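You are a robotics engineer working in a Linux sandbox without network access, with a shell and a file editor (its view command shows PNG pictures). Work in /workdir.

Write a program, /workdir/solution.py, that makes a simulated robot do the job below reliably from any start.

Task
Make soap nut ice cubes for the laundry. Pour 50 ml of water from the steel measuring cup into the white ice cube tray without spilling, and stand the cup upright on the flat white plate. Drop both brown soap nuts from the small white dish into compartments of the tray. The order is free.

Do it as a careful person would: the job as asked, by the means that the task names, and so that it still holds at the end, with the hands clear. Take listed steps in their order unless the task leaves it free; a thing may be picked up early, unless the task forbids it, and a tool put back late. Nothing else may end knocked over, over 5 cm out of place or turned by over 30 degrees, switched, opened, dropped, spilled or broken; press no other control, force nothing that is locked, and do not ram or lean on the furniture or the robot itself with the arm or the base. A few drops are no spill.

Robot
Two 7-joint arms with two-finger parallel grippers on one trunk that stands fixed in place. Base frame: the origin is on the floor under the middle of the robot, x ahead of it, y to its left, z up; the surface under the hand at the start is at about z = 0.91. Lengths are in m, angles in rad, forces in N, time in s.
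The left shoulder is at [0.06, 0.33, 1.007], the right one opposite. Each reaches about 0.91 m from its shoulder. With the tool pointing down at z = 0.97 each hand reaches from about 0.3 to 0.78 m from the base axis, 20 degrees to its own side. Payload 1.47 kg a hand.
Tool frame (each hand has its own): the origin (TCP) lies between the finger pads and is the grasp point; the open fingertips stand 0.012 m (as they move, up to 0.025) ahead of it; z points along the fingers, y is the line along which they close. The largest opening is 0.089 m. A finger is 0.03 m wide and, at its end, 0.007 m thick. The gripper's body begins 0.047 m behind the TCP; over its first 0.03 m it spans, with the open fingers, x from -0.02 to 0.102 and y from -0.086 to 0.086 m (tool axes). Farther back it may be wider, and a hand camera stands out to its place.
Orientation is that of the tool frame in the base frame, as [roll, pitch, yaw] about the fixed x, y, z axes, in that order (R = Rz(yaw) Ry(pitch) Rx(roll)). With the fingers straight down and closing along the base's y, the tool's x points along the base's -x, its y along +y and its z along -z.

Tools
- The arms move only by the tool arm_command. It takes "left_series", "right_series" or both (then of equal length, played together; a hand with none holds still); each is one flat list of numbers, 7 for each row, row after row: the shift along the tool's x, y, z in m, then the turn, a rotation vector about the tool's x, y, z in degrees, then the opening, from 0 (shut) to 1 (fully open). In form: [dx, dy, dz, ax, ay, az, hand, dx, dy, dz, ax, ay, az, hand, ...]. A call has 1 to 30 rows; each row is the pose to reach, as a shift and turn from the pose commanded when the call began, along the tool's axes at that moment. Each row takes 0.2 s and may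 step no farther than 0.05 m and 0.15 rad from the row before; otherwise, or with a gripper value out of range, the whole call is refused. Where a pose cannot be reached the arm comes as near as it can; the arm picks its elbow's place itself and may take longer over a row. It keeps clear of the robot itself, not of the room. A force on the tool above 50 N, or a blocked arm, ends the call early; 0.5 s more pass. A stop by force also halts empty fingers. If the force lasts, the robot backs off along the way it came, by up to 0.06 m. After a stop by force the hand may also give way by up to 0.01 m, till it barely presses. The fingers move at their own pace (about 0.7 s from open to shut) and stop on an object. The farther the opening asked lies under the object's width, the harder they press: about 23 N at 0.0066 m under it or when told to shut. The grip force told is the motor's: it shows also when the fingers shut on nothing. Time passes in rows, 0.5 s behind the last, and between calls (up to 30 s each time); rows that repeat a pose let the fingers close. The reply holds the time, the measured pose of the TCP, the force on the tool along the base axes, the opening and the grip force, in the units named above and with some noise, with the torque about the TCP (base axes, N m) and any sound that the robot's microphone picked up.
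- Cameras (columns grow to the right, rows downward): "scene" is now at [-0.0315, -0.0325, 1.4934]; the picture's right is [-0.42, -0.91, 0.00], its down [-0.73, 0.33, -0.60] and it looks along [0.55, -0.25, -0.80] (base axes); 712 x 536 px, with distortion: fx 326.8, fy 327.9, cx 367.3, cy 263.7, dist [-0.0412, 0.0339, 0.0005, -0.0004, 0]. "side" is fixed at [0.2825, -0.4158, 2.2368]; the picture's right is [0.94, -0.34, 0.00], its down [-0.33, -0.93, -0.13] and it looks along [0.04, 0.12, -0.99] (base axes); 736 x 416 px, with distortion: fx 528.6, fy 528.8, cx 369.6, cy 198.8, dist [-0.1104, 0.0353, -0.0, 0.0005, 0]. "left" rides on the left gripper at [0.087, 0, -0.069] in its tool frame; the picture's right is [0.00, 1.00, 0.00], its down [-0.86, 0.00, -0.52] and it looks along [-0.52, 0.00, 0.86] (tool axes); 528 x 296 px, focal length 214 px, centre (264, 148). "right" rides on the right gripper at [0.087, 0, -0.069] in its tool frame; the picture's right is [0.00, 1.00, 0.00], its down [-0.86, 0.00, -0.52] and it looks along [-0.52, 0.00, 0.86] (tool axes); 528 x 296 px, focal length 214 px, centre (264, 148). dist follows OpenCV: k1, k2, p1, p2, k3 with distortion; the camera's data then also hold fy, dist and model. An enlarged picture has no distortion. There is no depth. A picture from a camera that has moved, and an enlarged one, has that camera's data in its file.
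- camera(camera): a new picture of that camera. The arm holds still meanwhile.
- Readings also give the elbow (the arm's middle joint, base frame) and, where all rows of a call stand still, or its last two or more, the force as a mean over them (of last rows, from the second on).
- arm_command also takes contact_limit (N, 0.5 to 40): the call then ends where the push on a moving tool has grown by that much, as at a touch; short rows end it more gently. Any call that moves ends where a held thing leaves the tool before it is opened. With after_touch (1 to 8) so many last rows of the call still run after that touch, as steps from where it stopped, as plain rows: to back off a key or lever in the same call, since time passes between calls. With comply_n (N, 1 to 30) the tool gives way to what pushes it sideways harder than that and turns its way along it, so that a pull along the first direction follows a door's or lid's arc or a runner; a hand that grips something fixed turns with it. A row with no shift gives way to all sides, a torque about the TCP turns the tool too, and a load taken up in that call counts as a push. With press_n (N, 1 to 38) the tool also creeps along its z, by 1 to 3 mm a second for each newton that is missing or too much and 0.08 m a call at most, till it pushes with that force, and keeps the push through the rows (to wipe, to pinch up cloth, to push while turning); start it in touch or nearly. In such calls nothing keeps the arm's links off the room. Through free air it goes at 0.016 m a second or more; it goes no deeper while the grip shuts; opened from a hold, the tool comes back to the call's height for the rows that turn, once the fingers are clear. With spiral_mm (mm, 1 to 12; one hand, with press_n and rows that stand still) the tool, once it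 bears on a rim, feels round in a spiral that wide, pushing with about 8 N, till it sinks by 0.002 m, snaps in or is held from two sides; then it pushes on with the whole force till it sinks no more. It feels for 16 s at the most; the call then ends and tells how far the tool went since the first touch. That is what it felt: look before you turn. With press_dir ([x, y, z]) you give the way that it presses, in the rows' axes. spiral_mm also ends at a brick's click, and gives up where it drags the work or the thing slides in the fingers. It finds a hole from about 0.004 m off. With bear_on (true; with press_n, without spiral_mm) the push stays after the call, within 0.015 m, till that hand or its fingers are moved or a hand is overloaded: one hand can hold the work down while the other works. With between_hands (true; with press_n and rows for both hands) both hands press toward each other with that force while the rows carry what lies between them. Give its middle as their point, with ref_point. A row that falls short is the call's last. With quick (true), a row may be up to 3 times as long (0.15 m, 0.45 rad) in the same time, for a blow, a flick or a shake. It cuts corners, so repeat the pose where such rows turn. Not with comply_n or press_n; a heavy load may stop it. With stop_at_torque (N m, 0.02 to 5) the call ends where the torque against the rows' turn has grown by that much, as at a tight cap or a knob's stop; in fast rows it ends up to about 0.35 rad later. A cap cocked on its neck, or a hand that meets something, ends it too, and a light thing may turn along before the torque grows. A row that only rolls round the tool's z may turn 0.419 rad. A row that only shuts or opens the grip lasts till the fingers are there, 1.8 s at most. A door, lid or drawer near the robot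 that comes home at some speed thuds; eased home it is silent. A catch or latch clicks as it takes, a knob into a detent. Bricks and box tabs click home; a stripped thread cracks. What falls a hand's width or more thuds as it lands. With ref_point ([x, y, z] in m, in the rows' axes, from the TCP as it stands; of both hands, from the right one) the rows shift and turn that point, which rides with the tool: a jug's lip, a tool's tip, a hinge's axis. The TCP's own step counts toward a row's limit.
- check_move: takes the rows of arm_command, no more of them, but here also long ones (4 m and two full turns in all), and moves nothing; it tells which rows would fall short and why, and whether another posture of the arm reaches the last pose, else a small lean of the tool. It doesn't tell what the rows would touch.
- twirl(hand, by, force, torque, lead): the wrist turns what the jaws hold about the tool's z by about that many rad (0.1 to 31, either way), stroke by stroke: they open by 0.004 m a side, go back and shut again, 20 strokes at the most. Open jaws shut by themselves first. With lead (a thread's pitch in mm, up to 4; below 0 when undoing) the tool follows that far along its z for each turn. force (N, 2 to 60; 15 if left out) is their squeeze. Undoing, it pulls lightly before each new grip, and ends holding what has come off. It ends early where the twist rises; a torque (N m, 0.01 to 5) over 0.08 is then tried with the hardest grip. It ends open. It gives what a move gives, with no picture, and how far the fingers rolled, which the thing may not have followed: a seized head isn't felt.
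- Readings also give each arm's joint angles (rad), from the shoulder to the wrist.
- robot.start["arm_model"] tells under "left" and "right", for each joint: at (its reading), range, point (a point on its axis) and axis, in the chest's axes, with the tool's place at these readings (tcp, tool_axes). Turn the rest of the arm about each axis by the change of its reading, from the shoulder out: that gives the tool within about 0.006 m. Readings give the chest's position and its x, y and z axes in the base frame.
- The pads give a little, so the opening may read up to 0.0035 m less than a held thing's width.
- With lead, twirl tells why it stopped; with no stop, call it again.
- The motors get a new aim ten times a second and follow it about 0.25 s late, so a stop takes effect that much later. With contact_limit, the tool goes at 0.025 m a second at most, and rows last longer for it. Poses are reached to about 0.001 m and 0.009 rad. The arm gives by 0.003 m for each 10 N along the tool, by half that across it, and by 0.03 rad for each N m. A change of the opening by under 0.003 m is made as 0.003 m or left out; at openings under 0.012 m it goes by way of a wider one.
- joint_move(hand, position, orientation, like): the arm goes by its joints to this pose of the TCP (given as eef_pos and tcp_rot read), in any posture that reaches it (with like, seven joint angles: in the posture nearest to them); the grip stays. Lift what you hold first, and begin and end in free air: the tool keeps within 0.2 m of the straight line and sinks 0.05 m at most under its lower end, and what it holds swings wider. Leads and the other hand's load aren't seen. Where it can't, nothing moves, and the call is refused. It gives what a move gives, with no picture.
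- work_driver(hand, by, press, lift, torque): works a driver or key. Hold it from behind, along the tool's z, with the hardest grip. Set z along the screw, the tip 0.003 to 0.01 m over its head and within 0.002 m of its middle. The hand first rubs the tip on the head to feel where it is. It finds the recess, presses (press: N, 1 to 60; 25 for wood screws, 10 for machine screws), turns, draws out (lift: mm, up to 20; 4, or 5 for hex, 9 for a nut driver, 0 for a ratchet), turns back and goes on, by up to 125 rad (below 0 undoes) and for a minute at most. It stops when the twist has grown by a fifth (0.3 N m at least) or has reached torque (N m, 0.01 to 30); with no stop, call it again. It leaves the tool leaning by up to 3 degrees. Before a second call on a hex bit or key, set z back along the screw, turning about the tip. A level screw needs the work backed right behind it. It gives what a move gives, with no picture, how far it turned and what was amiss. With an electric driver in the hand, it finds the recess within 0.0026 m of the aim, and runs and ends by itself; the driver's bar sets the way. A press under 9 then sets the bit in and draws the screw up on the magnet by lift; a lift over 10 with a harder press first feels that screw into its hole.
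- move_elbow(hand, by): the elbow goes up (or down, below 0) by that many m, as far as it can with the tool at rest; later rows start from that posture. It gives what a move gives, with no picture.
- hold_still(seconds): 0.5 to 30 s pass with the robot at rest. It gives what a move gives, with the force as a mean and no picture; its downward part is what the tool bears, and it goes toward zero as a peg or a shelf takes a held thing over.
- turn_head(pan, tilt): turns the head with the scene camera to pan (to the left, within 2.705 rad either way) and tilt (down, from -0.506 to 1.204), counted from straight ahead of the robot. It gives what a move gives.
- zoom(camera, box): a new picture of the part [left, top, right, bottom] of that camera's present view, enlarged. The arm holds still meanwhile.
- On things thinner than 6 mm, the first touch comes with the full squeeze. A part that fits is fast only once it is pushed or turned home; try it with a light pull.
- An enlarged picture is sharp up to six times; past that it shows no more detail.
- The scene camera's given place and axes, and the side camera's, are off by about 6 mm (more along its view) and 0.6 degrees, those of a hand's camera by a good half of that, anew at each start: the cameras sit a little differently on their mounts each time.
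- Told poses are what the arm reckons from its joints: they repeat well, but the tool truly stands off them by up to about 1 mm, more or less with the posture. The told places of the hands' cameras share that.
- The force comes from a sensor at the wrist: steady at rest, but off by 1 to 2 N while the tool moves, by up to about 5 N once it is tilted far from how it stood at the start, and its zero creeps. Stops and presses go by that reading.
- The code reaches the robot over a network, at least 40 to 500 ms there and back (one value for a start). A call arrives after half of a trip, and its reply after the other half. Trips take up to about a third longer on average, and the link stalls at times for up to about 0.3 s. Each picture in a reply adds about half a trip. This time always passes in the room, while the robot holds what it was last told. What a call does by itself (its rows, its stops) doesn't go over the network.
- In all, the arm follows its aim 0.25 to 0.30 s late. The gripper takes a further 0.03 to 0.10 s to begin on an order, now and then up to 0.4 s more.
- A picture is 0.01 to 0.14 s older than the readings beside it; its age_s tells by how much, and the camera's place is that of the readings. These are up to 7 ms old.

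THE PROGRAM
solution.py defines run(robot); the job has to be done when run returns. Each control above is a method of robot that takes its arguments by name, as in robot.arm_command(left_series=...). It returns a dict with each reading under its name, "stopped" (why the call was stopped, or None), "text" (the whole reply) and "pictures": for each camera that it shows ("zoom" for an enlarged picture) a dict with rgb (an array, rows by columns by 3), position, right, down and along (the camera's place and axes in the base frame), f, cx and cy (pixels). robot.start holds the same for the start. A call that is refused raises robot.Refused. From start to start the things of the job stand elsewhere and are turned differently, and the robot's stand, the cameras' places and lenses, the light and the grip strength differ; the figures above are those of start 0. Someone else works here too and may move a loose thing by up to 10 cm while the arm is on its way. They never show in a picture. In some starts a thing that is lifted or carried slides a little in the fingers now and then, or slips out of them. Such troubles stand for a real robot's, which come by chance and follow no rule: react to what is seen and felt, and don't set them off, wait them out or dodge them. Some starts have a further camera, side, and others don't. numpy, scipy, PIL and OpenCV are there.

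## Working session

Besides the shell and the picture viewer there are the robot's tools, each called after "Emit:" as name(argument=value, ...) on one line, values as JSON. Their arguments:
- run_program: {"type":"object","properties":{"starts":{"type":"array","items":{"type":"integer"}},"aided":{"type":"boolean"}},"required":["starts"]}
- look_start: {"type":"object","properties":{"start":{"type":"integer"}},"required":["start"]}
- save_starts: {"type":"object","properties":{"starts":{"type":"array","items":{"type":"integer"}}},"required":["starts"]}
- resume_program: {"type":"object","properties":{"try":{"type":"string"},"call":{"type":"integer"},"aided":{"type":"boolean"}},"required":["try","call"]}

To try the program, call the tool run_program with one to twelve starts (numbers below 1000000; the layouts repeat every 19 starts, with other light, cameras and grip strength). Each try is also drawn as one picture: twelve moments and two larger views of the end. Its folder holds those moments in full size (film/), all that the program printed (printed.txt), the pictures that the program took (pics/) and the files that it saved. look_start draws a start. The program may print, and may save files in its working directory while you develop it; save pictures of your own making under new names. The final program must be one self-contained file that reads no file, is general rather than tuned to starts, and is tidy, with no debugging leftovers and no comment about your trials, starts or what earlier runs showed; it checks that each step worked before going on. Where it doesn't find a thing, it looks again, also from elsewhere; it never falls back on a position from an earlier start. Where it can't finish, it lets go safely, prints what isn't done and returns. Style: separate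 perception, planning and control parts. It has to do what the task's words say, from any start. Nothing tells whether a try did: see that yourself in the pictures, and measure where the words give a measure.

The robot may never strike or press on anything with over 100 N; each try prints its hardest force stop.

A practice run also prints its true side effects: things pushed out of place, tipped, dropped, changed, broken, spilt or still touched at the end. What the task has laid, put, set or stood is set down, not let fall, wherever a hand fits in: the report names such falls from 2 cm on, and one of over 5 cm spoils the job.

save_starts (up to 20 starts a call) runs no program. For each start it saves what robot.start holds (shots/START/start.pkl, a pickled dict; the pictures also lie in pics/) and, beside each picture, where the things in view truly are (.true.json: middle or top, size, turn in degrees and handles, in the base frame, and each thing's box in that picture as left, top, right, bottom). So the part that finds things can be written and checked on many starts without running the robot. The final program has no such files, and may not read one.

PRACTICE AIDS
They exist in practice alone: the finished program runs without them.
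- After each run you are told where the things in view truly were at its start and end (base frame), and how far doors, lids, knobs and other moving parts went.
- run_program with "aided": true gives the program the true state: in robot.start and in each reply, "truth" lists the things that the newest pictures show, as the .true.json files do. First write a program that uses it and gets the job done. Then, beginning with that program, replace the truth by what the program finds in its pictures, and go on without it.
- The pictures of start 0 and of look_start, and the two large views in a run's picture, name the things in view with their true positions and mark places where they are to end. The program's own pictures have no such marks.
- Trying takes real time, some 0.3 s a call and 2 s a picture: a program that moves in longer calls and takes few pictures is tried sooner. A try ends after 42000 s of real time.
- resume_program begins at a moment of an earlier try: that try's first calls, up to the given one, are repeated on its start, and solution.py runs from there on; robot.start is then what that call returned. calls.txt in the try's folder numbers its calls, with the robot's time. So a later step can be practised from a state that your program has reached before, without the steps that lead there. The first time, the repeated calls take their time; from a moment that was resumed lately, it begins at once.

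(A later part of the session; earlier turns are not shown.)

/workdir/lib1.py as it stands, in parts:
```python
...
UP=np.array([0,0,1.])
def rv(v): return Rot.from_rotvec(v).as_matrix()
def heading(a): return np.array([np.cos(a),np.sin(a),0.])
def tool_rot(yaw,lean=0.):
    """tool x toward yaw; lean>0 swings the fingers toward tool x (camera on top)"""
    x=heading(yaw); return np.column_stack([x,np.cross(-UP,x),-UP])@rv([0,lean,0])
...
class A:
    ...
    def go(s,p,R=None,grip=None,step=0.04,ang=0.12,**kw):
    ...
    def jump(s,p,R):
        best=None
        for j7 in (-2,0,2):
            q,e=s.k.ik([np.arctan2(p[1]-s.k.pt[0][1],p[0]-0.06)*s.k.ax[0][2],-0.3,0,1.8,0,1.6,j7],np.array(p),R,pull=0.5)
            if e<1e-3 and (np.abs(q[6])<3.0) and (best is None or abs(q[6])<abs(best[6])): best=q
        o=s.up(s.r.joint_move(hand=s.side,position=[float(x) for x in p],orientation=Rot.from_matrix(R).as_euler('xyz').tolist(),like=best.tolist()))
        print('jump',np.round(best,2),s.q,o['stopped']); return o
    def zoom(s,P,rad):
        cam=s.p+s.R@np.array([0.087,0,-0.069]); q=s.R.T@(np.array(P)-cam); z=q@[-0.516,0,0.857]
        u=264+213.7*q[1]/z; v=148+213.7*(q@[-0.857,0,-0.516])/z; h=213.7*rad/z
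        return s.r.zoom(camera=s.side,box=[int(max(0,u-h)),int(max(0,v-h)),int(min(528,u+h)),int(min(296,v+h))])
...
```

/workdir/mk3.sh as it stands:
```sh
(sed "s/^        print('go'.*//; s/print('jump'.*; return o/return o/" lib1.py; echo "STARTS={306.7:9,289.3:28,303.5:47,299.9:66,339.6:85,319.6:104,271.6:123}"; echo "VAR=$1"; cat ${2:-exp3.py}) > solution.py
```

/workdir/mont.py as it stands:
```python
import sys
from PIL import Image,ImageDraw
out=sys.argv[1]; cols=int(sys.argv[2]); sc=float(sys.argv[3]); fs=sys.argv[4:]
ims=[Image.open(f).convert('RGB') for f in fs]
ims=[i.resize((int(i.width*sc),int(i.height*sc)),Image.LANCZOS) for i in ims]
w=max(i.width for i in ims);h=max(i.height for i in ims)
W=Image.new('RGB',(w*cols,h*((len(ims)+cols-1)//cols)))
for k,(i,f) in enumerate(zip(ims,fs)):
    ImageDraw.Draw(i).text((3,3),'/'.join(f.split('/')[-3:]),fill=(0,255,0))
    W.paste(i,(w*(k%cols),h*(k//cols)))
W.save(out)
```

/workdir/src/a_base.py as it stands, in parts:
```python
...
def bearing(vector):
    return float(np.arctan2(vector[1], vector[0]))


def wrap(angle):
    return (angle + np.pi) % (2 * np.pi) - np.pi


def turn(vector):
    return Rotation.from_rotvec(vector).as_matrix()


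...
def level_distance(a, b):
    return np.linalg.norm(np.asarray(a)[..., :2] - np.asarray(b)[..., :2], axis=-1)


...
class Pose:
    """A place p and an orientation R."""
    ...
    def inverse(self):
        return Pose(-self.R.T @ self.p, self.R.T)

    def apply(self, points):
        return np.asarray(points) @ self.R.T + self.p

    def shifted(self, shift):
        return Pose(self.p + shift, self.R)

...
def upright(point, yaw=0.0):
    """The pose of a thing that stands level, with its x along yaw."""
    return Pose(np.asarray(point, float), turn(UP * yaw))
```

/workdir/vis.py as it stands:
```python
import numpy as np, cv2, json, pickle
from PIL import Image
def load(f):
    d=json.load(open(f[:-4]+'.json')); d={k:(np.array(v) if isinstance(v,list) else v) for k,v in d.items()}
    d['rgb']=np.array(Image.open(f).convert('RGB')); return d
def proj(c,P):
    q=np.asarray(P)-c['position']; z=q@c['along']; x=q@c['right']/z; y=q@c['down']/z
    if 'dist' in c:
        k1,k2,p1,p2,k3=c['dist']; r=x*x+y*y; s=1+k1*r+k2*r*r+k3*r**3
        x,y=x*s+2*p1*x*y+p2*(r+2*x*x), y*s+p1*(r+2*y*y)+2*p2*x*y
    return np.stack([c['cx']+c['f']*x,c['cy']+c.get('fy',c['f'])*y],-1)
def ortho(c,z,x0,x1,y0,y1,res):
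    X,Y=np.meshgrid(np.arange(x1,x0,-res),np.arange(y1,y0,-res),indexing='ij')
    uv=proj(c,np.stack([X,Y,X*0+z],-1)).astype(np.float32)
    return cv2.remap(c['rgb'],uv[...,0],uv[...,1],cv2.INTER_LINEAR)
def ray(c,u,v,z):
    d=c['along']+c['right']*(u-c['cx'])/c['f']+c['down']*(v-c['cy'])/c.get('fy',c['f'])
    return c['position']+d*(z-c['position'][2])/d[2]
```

```bash
cd /workdir; cat /tmp/rim.py; cat /tmp/lev.py; cat shots/0/pics/000_scene.true.json | head -c 2500
```

```text
import sys,glob; sys.path[:0]=['/workdir','/workdir/src']
from a_base import *
from vis import load
from PIL import Image
class V:
    def __init__(s,c):
        s.c=c; s.rgb=c['rgb'].astype(np.float32)
    def pr(s,P):
        c=s.c; q=P-c['position']; z=q@c['along']; return np.stack([c['cx']-.5+c['f']*(q@c['right'])/z,c['cy']-.5+c['f']*(q@c['down'])/z],-1).astype(np.float32)
    def sm(s,P,img=None):
        uv=s.pr(P); return cv2.remap(s.rgb if img is None else img,uv[...,0],uv[...,1],cv2.INTER_CUBIC,borderMode=cv2.BORDER_REPLICATE)
th=np.linspace(0,2*np.pi,240,endpoint=False)
def fit(v,c):
    L=np.log(v.rgb.mean(2)+15)
    for reach in (0.012,0.005,0.002,0.001,0.001):
        rs=np.arange(-reach,reach+1e-6,0.0001)
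        P=c+heading(th)[:,None]*(0.0385+rs)[None,:,None]
        S=v.sm(P,L); ridge=-ndimage.gaussian_filter1d(S,3.5,axis=1,order=2,mode='nearest'); ridge=ndimage.gaussian_filter1d(ridge,1.5,axis=0,mode='wrap')
        k=ridge.argmax(1); uv=v.pr(P[np.arange(240),k])
        def res(x):
            cam=v.c; d=cam['along']+np.outer((uv[:,0]+.5-cam['cx'])/cam['f'],cam['right'])+np.outer((uv[:,1]+.5-cam['cy'])/cam['f'],cam['down'])
            Q=cam['position']+d*((x[2]-cam['position'][2])/d[:,2])[:,None]; return level_distance(Q,x)-0.0385
        r=optimize.least_squares(res,c,loss='cauchy',f_scale=reach/8); c=r.x
    return c,np.mean(np.abs(r.fun)<0.0002)
if __name__=='__main__':
  ims=[]
  for n in (9,28,47,66,85,104):
    fs=sorted(glob.glob(f'runs/009_start{n}/pics/*zoom.png'))
    for k in (0,1,2,5,6):
        v=V(load(fs[k])); c0=np.array([0.3789,-0.24,0.961]) if k<3 else np.array([0.645,-0.42,0.979])
        c,q=fit(v,c0)
        az=bearing(c-v.c['position']); t=az+np.linspace(-1.2,1.2,120); ds=np.arange(0.056,0.02,-0.0002)
        P=c+heading(t)[None]*0.0365-ds[:,None,None]*UP
        w=np.clip(v.sm(P),0,255); 
        ring=np.clip(v.sm(c+heading(az+th)[None]*np.arange(0.042,0.035,-0.0001)[:,None,None]),0,255)
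        ims.append(np.vstack([ring[:70],cv2.resize(w,(240,180))]))
        print(n,k,np.round((c-c0)*1000,1),round(q,2),end=' | ')
    print()
  Image.fromarray(np.vstack([np.hstack(ims[i::5]) for i in range(5)]).astype(np.uint8)).save('v/a.png')
import sys; sys.path[:0]=['/tmp']
from rim import *
W={9:(159,115),28:(152,101),47:(149,99),66:(165,110),85:(149,96),104:(140,102)}
for R in (0.0345,0.035,0.0355):
  D=[]
  for n in W:
    fs=sorted(glob.glob(f'runs/009_start{n}/pics/*zoom.png'))
    for k in (0,1,2,5,6):
        v=V(load(fs[k])); c0=np.array([0.3789,-0.24,0.961]) if k<3 else np.array([0.645,-0.42,0.979])
        c,q=fit(v,c0)
        az=bearing(c-v.c['position']); t=az+np.linspace(-1.2,1.2,120); ds=np.arange(0.01,0.054,0.0001)
        w=v.sm(c+heading(t)[None]*R-ds[:,None,None]*UP).clip(0,255)+10
        blue=np.log((w[...,1]+w[...,2])/2/w[...,0])
        st=ndimage.gaussian_filter1d(blue,5,axis=0,order=1,mode='nearest')
        sect=st.reshape(len(ds),6,20).mean(2); dd=ds[sect.argmax(0)]*1000; m=st.mean(1)
        D.append((k,ds[m.argmax()]*1000,W[n][k>3],dd[[0,5]].mean()-dd[2:4].mean(),m.max()*10, np.sort(m[np.abs(np.arange(len(m))-m.argmax())>20])[-1]*10))
  D=np.array(D); s=D[:,0]!=2
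  p=np.polyfit(D[s,1],D[s,2],1); print(R,p,'curv',D[s,3].mean(),D[~s,3].mean()); print(np.round(np.polyval(p,D[:,1])-D[:,2],1).reshape(6,5).T)
print(np.round(D[:,1],1).reshape(6,5).T); print(np.round(D[:,4].min(),3),np.round(D[:,5].max(),3))
{"time_s": 0.0, "things": [{"name": "measuring cup", "centre": [0.321, -0.5, 0.936], "size": [0.165, 0.078, 0.052], "yaw": -70.0, "tilt": 0, "foot_top_z": [0.91, 0.962], "handles": [[0.337, -0.545, 0.96]], "box": [460, 208, 512, 264]}, {"name": "ice cube tray", "centre": [0.35, -0.2, 0.926], "size": [0.27, 0.105, 0.032], "yaw": -90.0, "tilt": 0, "foot_top_z": [0.91, 0.942], "box": [299, 232, 431, 310]}, {"name": "side plate", "centre": [0.555, -0.285, 0.92], "size": [0.2, 0.197, 0.02], "yaw": -90.0, "tilt": 0, "foot_top_z": [0.91, 0.93], "box": [323, 177, 401, 230]}, {"name": "soap nut", "centre": [0.474, -0.111, 0.923], "size": [0.018, 0.021, 0.016], "yaw": -107.0, "tilt": 84, "foot_top_z": [0.909, 0.937], "box": [304, 243, 313, 250]}, {"name": "soap nut", "centre": [0.517, -0.125, 0.924], "size": [0.019, 0.018, 0.015], "yaw": 157.0, "tilt": 75, "foot_top_z": [0.911, 0.937], "box": [305, 229, 311, 236]}, {"name": "whipping disc", "centre": [0.497, 0.007, 0.942], "moves": "turns", "axis": [1.0, 0.0, -0.02], "pivot": [0.486, 0.007, 0.942], "now": -0.0, "shut_open": [0.0, 360.0], "box": [245, 245, 263, 258]}, {"name": "soap nut dish", "centre": [0.486, -0.104, 0.925], "size": [0.148, 0.144, 0.03], "yaw": -89.0, "tilt": 0, "foot_top_z": [0.91, 0.94], "box": [270, 217, 335, 268]}, {"name": "blender foot", "centre": [0.574, 0.007, 0.941], "size": [0.065, 0.065, 0.178], "yaw": -90.0, "tilt": 91, "foot_top_z": [0.905, 0.977], "box": [234, 198, 269, 265]}, {"name": "kitchen scale tare button", "centre": [0.5, -0.529, 0.929], "handles": [[0.5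, -0.529, 0.931]], "moves": "slides", "axis": [0.0, 0.0, -1.0], "now": -0.0, "shut_open": [0.0, 0.002], "box": [450, 185, 458, 190]}, {"name": "glass bowl", "centre": [0.635, 0.25, 0.97], "size": [0.248, 0.248, 0.105], "yaw": -90.0, "tilt": 0, "foot_top_z": [0.918, 1.023], "box": [42, 180, 178, 276]}, {"name": "kitchen scale", "centre": [0.59, -0.48, 0.919], "size": [0.17, 0.22, 0.018], "yaw": -94.0, "tilt": 0, "foot_top_z": [0.91, 0.928], "box": [380, 147, 465, 207]}, {"name": "stick blender", "centre": [0.766, 0.006, 0.938], "size": [0.057, 0.057, 0.205], "yaw": -90.0, "tilt": 91, "foot_top_z": [0.906, 0.97], "handles": [[0.771, 0.006, 0.938]], "box": [233, 190, 250, 204]}, {"name": "white board", "centre": [0.635, 0.25, 0.914], "size": [0.36, 0.3, 0.008], "yaw": -88.0, "tilt": 0, "foot_top_z": [0.91, 0.918], "box": [45, 200, 232, 337]}, {"name": "blender high speed button", "centre": [0.785, 0.008, 0.964], "handles": [[0.785
```

```bash
cd /workdir; python3 mont.py v/a.png 2 1.0 start0/pics/000_scene.png start0/pics/000_side.png start0/pics/000_right.png start0/pics/000_left.png; python3 - <<'E'
import json,pickle,numpy as np,glob
for s in [0,1,2,3,4,5,6,7,8,9,10,11,12,14,15,16,17,18]:
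    T={}
    for f in glob.glob(f'shots/{s}/pics/*.true.json'):
        for t in json.load(open(f))['things']: T.setdefault(t['name'],t)
    st=pickle.load(open(f'shots/{s}/start.pkl','rb'))
    c=T.get('measuring cup'); y=np.radians(c['yaw']); b=np.array(c['centre'][:2])-0.0435*np.array([np.cos(y),np.sin(y)])
    print(s,'bowl',b.round(3),c['yaw'],'tray',T['ice cube tray']['centre'][:2],T['ice cube tray']['yaw']%180,'plate',T['side plate']['centre'][:2],'dish',T['soap nut dish']['centre'][:2],'R',np.round(st['right_eef_pos'],2),'L',np.round(st['left_eef_pos'],2),list(st['pictures']).count('side'))
E
```

```text
0 bowl [ 0.306 -0.459] -70.0 tray [0.35, -0.2] 90.0 plate [0.555, -0.285] dish [0.486, -0.104] R [ 0.32 -0.38  1.22] L [ 0.39 -0.    1.15] 1
1 bowl [ 0.388 -0.515] 174.0 tray [0.312, -0.244] 82.0 plate [0.555, -0.285] dish [0.486, -0.104] R [ 0.21 -0.33  1.27] L [ 0.32 -0.03  1.15] 1
2 bowl [ 0.376 -0.512] -128.0 tray [0.307, -0.258] 86.0 plate [0.555, -0.335] dish [0.486, -0.154] R [ 0.35 -0.44  1.27] L [ 0.39 -0.02  1.15] 1
3 bowl [ 0.297 -0.566] 16.0 tray [0.353, -0.219] 98.0 plate [0.605, -0.285] dish [0.536, -0.104] R [ 0.31 -0.41  1.24] L [ 0.32 -0.03  1.15] 1
4 bowl [ 0.454 -0.607] 120.0 tray [0.362, -0.258] 90.0 plate [0.605, -0.335] dish [0.536, -0.154] R [ 0.28 -0.41  1.24] L [ 0.39 -0.01  1.15] 1
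5 bowl [ 0.385 -0.509] -163.0 tray [0.35, -0.2] 90.0 plate [0.555, -0.285] dish [0.486, -0.104] R [ 0.38 -0.43  1.22] L [ 0.32 -0.05  1.19] 1
6 bowl [ 0.394 -0.523] -7.0 tray [0.371, -0.211] 91.0 plate [0.655, -0.285] dish [0.586, -0.104] R [ 0.27 -0.28  1.24] L [ 0.32 -0.03  1.15] 1
7 bowl [ 0.389 -0.616] 81.0 tray [0.311, -0.206] 88.0 plate [0.605, -0.335] dish [0.536, -0.154] R [ 0.38 -0.5   1.21] L [ 0.32 -0.02  1.23] 1
8 bowl [ 0.32  -0.482] -41.0 tray [0.4, -0.25] 90.0 plate [0.605, -0.335] dish [0.536, -0.154] R [ 0.27 -0.29  1.23] L [ 0.32 -0.    1.24] 1
9 bowl [ 0.379 -0.24 ] -148.0 tray [0.375, 0.001] 99.0 plate [0.605, -0.235] dish [0.536, -0.054] R [ 0.3  -0.25  1.25] L [0.32 0.06 1.23] 1
10 bowl [ 0.425 -0.616] 142.0 tray [0.374, -0.208] 97.0 plate [0.655, -0.335] dish [0.586, -0.154] R [ 0.31 -0.42  1.21] L [ 0.31 -0.06  1.15] 1
11 bowl [ 0.346 -0.456] 171.0 tray [0.3, -0.234] 87.0 plate [0.555, -0.335] dish [0.486, -0.154] R [ 0.36 -0.44  1.2 ] L [ 0.32 -0.06  1.15] 1
12 bowl [ 0.335 -0.402] -107.0 tray [0.4, -0.15] 90.0 plate [0.605, -0.235] dish [0.536, -0.054] R [ 0.3  -0.26  1.21] L [0.32 0.04 1.15] 1
14 bowl [ 0.369 -0.558] 171.0 tray [0.33, -0.246] 75.0 plate [0.555, -0.335] dish [0.486, -0.154] R [ 0.37 -0.53  1.18] L [ 0.32 -0.03  1.15] 1
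15 bowl [ 0.447 -0.403] -129.0 tray [0.45, -0.2] 90.0 plate [0.655, -0.285] dish [0.586, -0.104] R [ 0.3  -0.25  1.26] L [0.32 0.03 1.15] 1
16 bowl [ 0.441 -0.556] 172.0 tray [0.363, -0.231] 97.0 plate [0.605, -0.285] dish [0.536, -0.104] R [ 0.27 -0.28  1.23] L [ 0.39 -0.01  1.15] 1
17 bowl [ 0.376 -0.481] -38.0 tray [0.348, -0.262] 96.0 plate [0.605, -0.285] dish [0.536, -0.104] R [ 0.35 -0.44  1.21] L [ 0.32 -0.06  1.15] 1
18 bowl [ 0.412 -0.436] 93.0 tray [0.341, -0.11] 81.0 plate [0.605, -0.235] dish [0.536, -0.054] R [ 0.35 -0.37  1.26] L [0.32 0.05 1.26] 1
```

View /workdir/v/a.png

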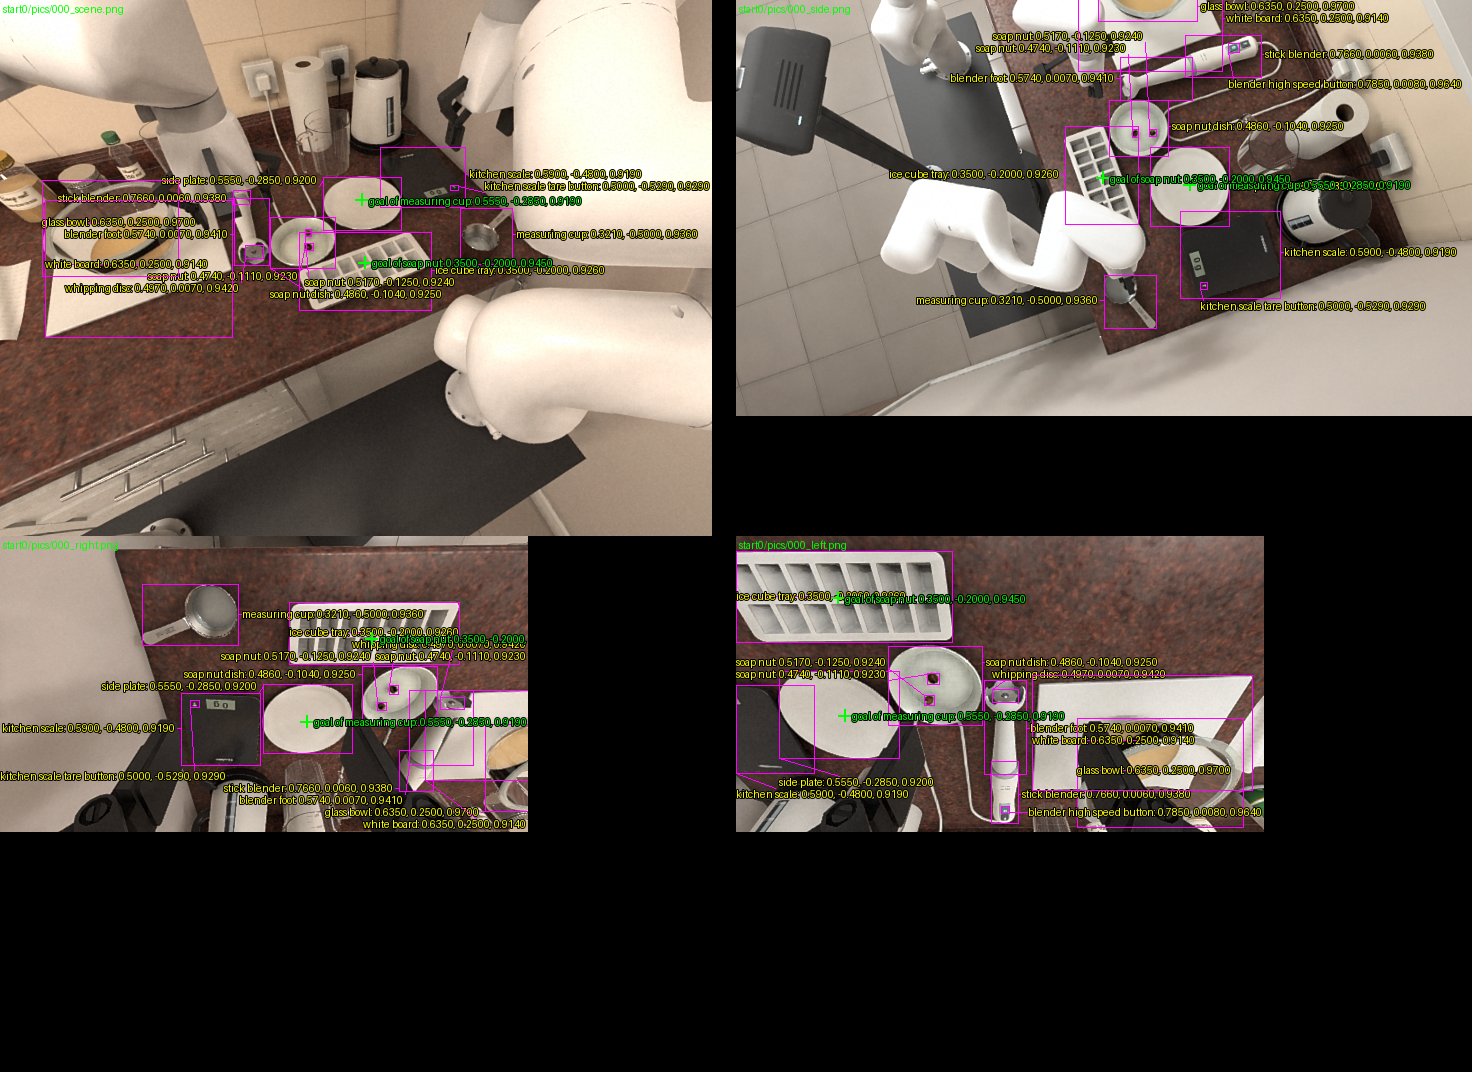

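```bash
cd /workdir; ls runs/009_start85/pics/*.png | tr '\n' ' '; python3 mont.py v/a.png 3 0.9 $(for s in 85 28 66; do ls runs/009_start$s/pics/*right.png | tail -1; done) $(for s in 85 28 66; do ls runs/009_start$s/pics/*zoom.png | sed -n 4p; done) $(for s in 104 28 66; do ls runs/009_start$s/pics/*zoom.png | tail -1; done); python3 - <<'E'
import pickle,numpy as np
st=pickle.load(open('shots/0/start.pkl','rb'))
print(st['arm_model']['right']); print([k for k in st['pictures']['right']])
E
```

```text
runs/009_start85/pics/000_left.png runs/009_start85/pics/000_right.png runs/009_start85/pics/000_scene.png runs/009_start85/pics/000_side.png runs/009_start85/pics/003_zoom.png runs/009_start85/pics/006_zoom.png runs/009_start85/pics/008_zoom.png runs/009_start85/pics/014_zoom.png runs/009_start85/pics/022_zoom.png runs/009_start85/pics/035_right.png runs/009_start85/pics/043_zoom.png runs/009_start85/pics/045_zoom.png runs/009_start85/pics/048_zoom.png {'at': [-0.96883, -0.64682, 0.38502, 1.77483, 0.24749, 1.96664, 2.58309], 'range': [[-3.05433, 3.05433], [-2.02458, 2.05949], [-3.05433, 3.05433], [-0.05236, 3.15905], [-3.05433, 3.05433], [-1.65806, 3.10669], [-3.05433, 3.05433]], 'point': [[0.06, -0.33, 0.0], [0.06, -0.33, 0.0], [-0.04, -0.1844, 0.2338], [-0.0018, -0.2053, 0.2631], [0.2518, -0.3414, 0.4644], [0.2518, -0.3414, 0.4644], [0.3161, -0.3817, 0.3674]], 'axis': [[0.0, 0.0, 1.0], [0.8243, 0.5662, 0.0], [-0.3413, 0.4968, 0.798], [0.5942, 0.7718, -0.2264], [0.7824, -0.4893, 0.3852], [0.5304, 0.8478, -0.0003], [-0.0005, -0.0001, -1.0]], 'slides': [False, False, False, False, False, False, False], 'tcp': [0.3161, -0.3817, 0.2176], 'tool_axes': [[-1.0, 0.0005, 0.0005], [0.0005, 1.0, -0.0001], [-0.0005, -0.0001, -1.0]]}
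['position', 'right', 'down', 'along', 'f', 'cx', 'cy', 'age_s', 'rgb']
```

View /workdir/v/a.png

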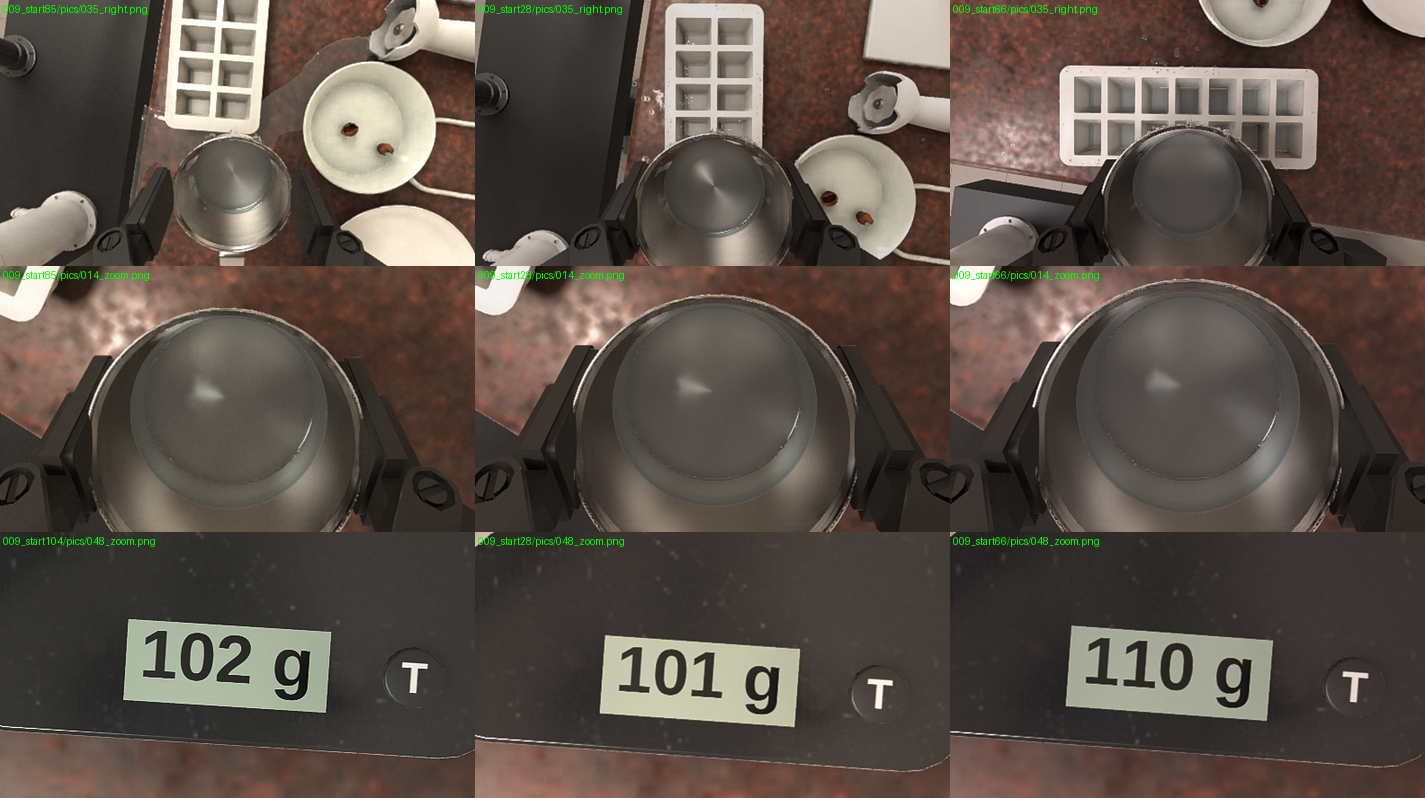

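```bash
cd /workdir
cat > src/c_plan.py <<'E'


# ------------------------------------------------------------------------------------------
# Planning
# ------------------------------------------------------------------------------------------

PLAN_MARGIN, MOVE_MARGIN = 0.008, 0.003   # clearance asked when planning ahead, and when moving
JOINT_MARGIN = 0.12
STAGING_Z = COUNTER_Z + 0.19              # joint moves are made at this height or above


def tool_rotation(yaw, lean=0.0):
    """Fingers down with the tool's x along yaw, then swung toward that x by lean."""
    x = heading(yaw)
    return np.column_stack([x, np.cross(-UP, x), -UP]) @ turn([0.0, lean, 0.0])


def line(start, goal, step=0.04, swing=0.13):
    """Poses along the straight way from start (left out) to goal."""
    shift, rotation = goal.p - start.p, rotation_vector(goal.R @ start.R.T)
    count = int(max(np.linalg.norm(shift) / step, np.linalg.norm(rotation) / swing)) + 1
    return [Pose(start.p + shift * part, turn(rotation * part) @ start.R)
            for part in np.arange(1, count + 1) / count]


def lines(*poses, **pace):
    return [pose for start, goal in zip(poses, poses[1:]) for pose in line(start, goal, **pace)]


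def fingertip_reach(opening):
    """How far the fingertips stand ahead of the TCP."""
    return 0.025 - 0.013 * (opening / FULL_OPENING) ** 3


def mirrored(points):
    points = np.array(points, float)
    return np.vstack([points, points * [1, -1, 1]])


def fingertip_points(opening):
    return mirrored([(x, opening / 2 + y, fingertip_reach(opening))
                     for x in (-0.015, 0.0, 0.015) for y in (0.0, 0.007)])


def hand_points(opening):
    """Outermost points of the fingers, the gripper's body and its camera (tool axes)."""
    half = opening / 2
    links = [(x, half + y, z) for x in (-0.017, 0.017)
             for y, z in ((0.018, -0.02), (0.042, -0.047), (0.042, -0.077))]
    body = [(x, y, z) for x, y in ((-0.038, 0.05), (0.038, 0.05), (-0.06, 0.025))
            for z in (-0.09, -0.14)]
    camera = [(0.105, 0.024, -0.056), (0.118, 0.024, -0.078), (0.081, 0.024, -0.1)]
    return np.vstack([fingertip_points(opening), mirrored(links + body + camera)])


def box_distance(points, pose, half):
    beyond = np.abs(pose.inverse().apply(points)) - half
    return np.linalg.norm(np.maximum(beyond, 0), axis=1) + np.minimum(beyond.max(1), 0)


def round_distance(points, top, radius):
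    """Distance to an upright cylinder that stands on the counter, given by its top's middle."""
    beyond = np.column_stack([level_distance(points, top) - radius, points[:, 2] - top[2]])
    return np.linalg.norm(np.maximum(beyond, 0), axis=1) + np.minimum(beyond.max(1), 0)


@dataclass
class Scene:
    """What is known of the room. Each thing's pose is that of the middle of its top."""
    wall: float = -np.inf    # y of the wall on the right
    back: float = np.inf     # from this x on, things that the job doesn't use may stand tall
    tray: Pose = None
    dish: Pose = None
    plate: Pose = None
    cup: Pose = None         # its x along the handle; None while it is in the hand

    def clearance(self, points):
        """Distance of each point from the nearest thing."""
        x, y, z = points.T
        distances = [y - self.wall, z - COUNTER_Z,
                     np.maximum(self.back - x, z - (COUNTER_Z + 0.25))]
        if self.tray is not None:
            distances.append(box_distance(points, self.tray.shifted(-UP), [*TRAY_SIZE / 2, 1.0]))
        for thing, radius in ((self.dish, DISH_RADIUS), (self.plate, PLATE_RADIUS),
                              (self.cup, CUP_RADIUS)):
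            if thing is not None:
                distances.append(round_distance(points, thing.p, radius))
        if self.cup is not None:
            handle = self.cup * upright([HANDLE_REACH / 2, 0, -0.002])
            distances.append(box_distance(points, handle, [HANDLE_REACH / 2, HANDLE_WIDTH / 2, 0.003]))
        return np.min(distances, axis=0)


class Arm:
    """Kinematics and bulk of an arm, from the model that the robot gives."""
    RADII = np.array([0.08, 0.11, 0.075, 0.065, 0.065, 0.075, 0.06, 0.05])

    def __init__(self, model, chest):
        self.zero, self.limits = np.array(model["at"]), np.array(model["range"])
        self.points = chest.apply(model["point"])
        self.axes = unit(np.array(model["axis"]) @ chest.R.T)
        self.tool = chest * Pose(np.array(model["tcp"]), nearest_rotation(np.transpose(model["tool_axes"])))
        self.shoulder = self.points[0]

    def forward(self, joints):
        """The tool's pose, and a point and the axis of each joint."""
        turns = turn(self.axes * (joints - self.zero)[:, None])
        R, shift, points, axes = np.eye(3), np.zeros(3), np.empty((7, 3)), np.empty((7, 3))
        for k in range(7):
            points[k], axes[k] = R @ self.points[k] + shift, R @ self.axes[k]
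            R = R @ turns[k]
            shift = points[k] - R @ self.points[k]
        return Pose(shift, R) * self.tool, points, axes

    def solve(self, joints, goal, free=1.0):
        """The joint angles that reach goal with the least motion, as the robot picks them."""
        for _ in range(40):
            tool, points, axes = self.forward(joints)
            error = np.r_[goal.p - tool.p, rotation_vector(goal.R @ tool.R.T)]
            if np.abs(error).max() < 5e-4:
                return joints
            jacobian = np.vstack([np.cross(axes, tool.p - points).T, axes.T]) * free
            step = jacobian.T @ np.linalg.solve(jacobian @ jacobian.T + 1e-5 * np.eye(6), error)
            joints = joints + step * min(1.0, 0.5 / np.abs(step).max())
        return None

    def postures(self, goal):
        """Joint angles for goal with the elbow up, upright first and then leaning to the sides."""
        swing = bearing(goal.p - self.shoulder)
        for twist in (0.0, 0.5, -0.5):
            seed = np.array([swing - twist, -0.3, twist, 1.8, 0.0, 1.6, 0.0])
            seed[6] = bearing(self.forward(seed)[0].R.T @ goal.R[:, 0])
            joints = self.solve(seed, goal, free=np.arange(7) != 2)
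            if joints is not None:
                yield np.r_[joints[:6], wrap(joints[6])]

    def room(self, joints, scene, load):
        """The least clearance of the arm and of the points load, which ride with the tool."""
        tool, points, axes = self.forward(joints)
        elbow, wrist = points[3], points[4]
        forearm = wrist + axes[4] * ((elbow - wrist) @ axes[4])
        balls = np.array([(self.shoulder + elbow) / 2, elbow, forearm, (2 * forearm + wrist) / 3,
                          (forearm + 2 * wrist) / 3, wrist, *tool.apply([[0, 0, -0.25], [0, 0, -0.18]])])
        distances = scene.clearance(np.vstack([balls, tool.apply(load)]))
        distances[:len(balls)] -= self.RADII
        return distances.min()

    def follow(self, joints, path, scene, load, margin=PLAN_MARGIN):
        """The joint angles at the end of path, or None if the arm can't follow it freely.

        A path may begin closer to a thing than margin, as long as it gets no closer."""
        margin = min(margin, self.room(joints, scene, load) - 0.001) if path else margin
        slack = JOINT_MARGIN * margin / PLAN_MARGIN if margin > MOVE_MARGIN else JOINT_MARGIN / 3
        for pose in path:
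            before, joints = joints, self.solve(joints, pose)
            if (joints is None or np.abs(joints - before).max() > 0.4
                    or (joints < self.limits[:, 0] + slack).any()
                    or (joints > self.limits[:, 1] - slack).any()
                    or self.room(joints, scene, load) < margin):
                return None
        return joints
E
cat > /tmp/collect.py <<'E'
import pickle
def run(robot):
    a=A(robot,'right'); l=A(robot,'left')
    sh=np.array([0.06,0.33,0]); b=np.arctan2(l.p[1]-sh[1],l.p[0]-sh[0])
    l.go(sh+0.3*heading(0.35)+[0,0,1.22],rv(UP*(0.35-b))@l.R)
    rec=[]
    def snap(tag,o=None):
        o=o or robot.camera(camera='right'); p=o['pictures'].get('zoom') or o['pictures']['right']
        rec.append((tag,p,a.p,a.R,a.w,o.get('truth')))
    r=np.radians
    a.go([0.36,-0.28,1.22])
    a.jump([0.44,-0.27,1.22],tool_rot(0,r(20))); snap('over')
    for p,y in (([0.38,-0.33,1.10],70),([0.40,-0.25,1.10],-70)):
        a.go(p,tool_rot(r(y),r(12))); a.go(p,tool_rot(r(y),r(12))); snap('cal')
    T={t['name']:t for t in robot.start['truth']+rec[0][-1]}
    def look(P,dist,yaw,lean):
        R=tool_rot(r(yaw),r(lean)); p=np.array(P)-R@(np.array([0.087,0,-0.069])+dist*np.array([-0.516,0,0.857])); a.go(p,R); a.go(p,R)
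    t=T['ice cube tray']['centre']; d=T['soap nut dish']['centre']; 
    look([t[0]+0.05,t[1]+0.03,0.94],0.27,0,31); snap('top')
    a.go([d[0],d[1],1.0],tool_rot(0,0),grip=0.42); a.go(a.p); snap('dish')
    a.go([t[0],t[1]+0.07,1.0],tool_rot(0,0)); a.go(a.p); snap('cell')
    a.go([0.38,-0.3,1.12],tool_rot(r(60),0),grip=1.)
    cup=T['measuring cup']; c=np.array(cup['centre'])-0.0435*heading(r(cup['yaw'])); c[2]=0.961
    look(c,0.18,90,-12); snap('cup'); snap('level',a.zoom(c-[0,0,0.008],0.045))
    o=robot.check_move(right_series=[0,0,-0.1,0,0,0,1, 0.9,0,-0.1,0,0,0,1]); 
    if abs(c[1]+0.24)<0.01: print({k:v for k,v in o.items() if k!='truth'})
    a.go([0.33,-0.3,1.1],tool_rot(r(60),0))
    if abs(c[1]+0.459)<0.01: robot.turn_head(pan=-0.1,tilt=0.15); robot.camera(camera='scene')
    pickle.dump(rec,open('rec.pkl','wb'))
E
(sed "s/^        print('go'.*//; s/print('jump'.*; return o/return o/" lib1.py; cat /tmp/collect.py) > solution.py
```

```text
(no output)
```

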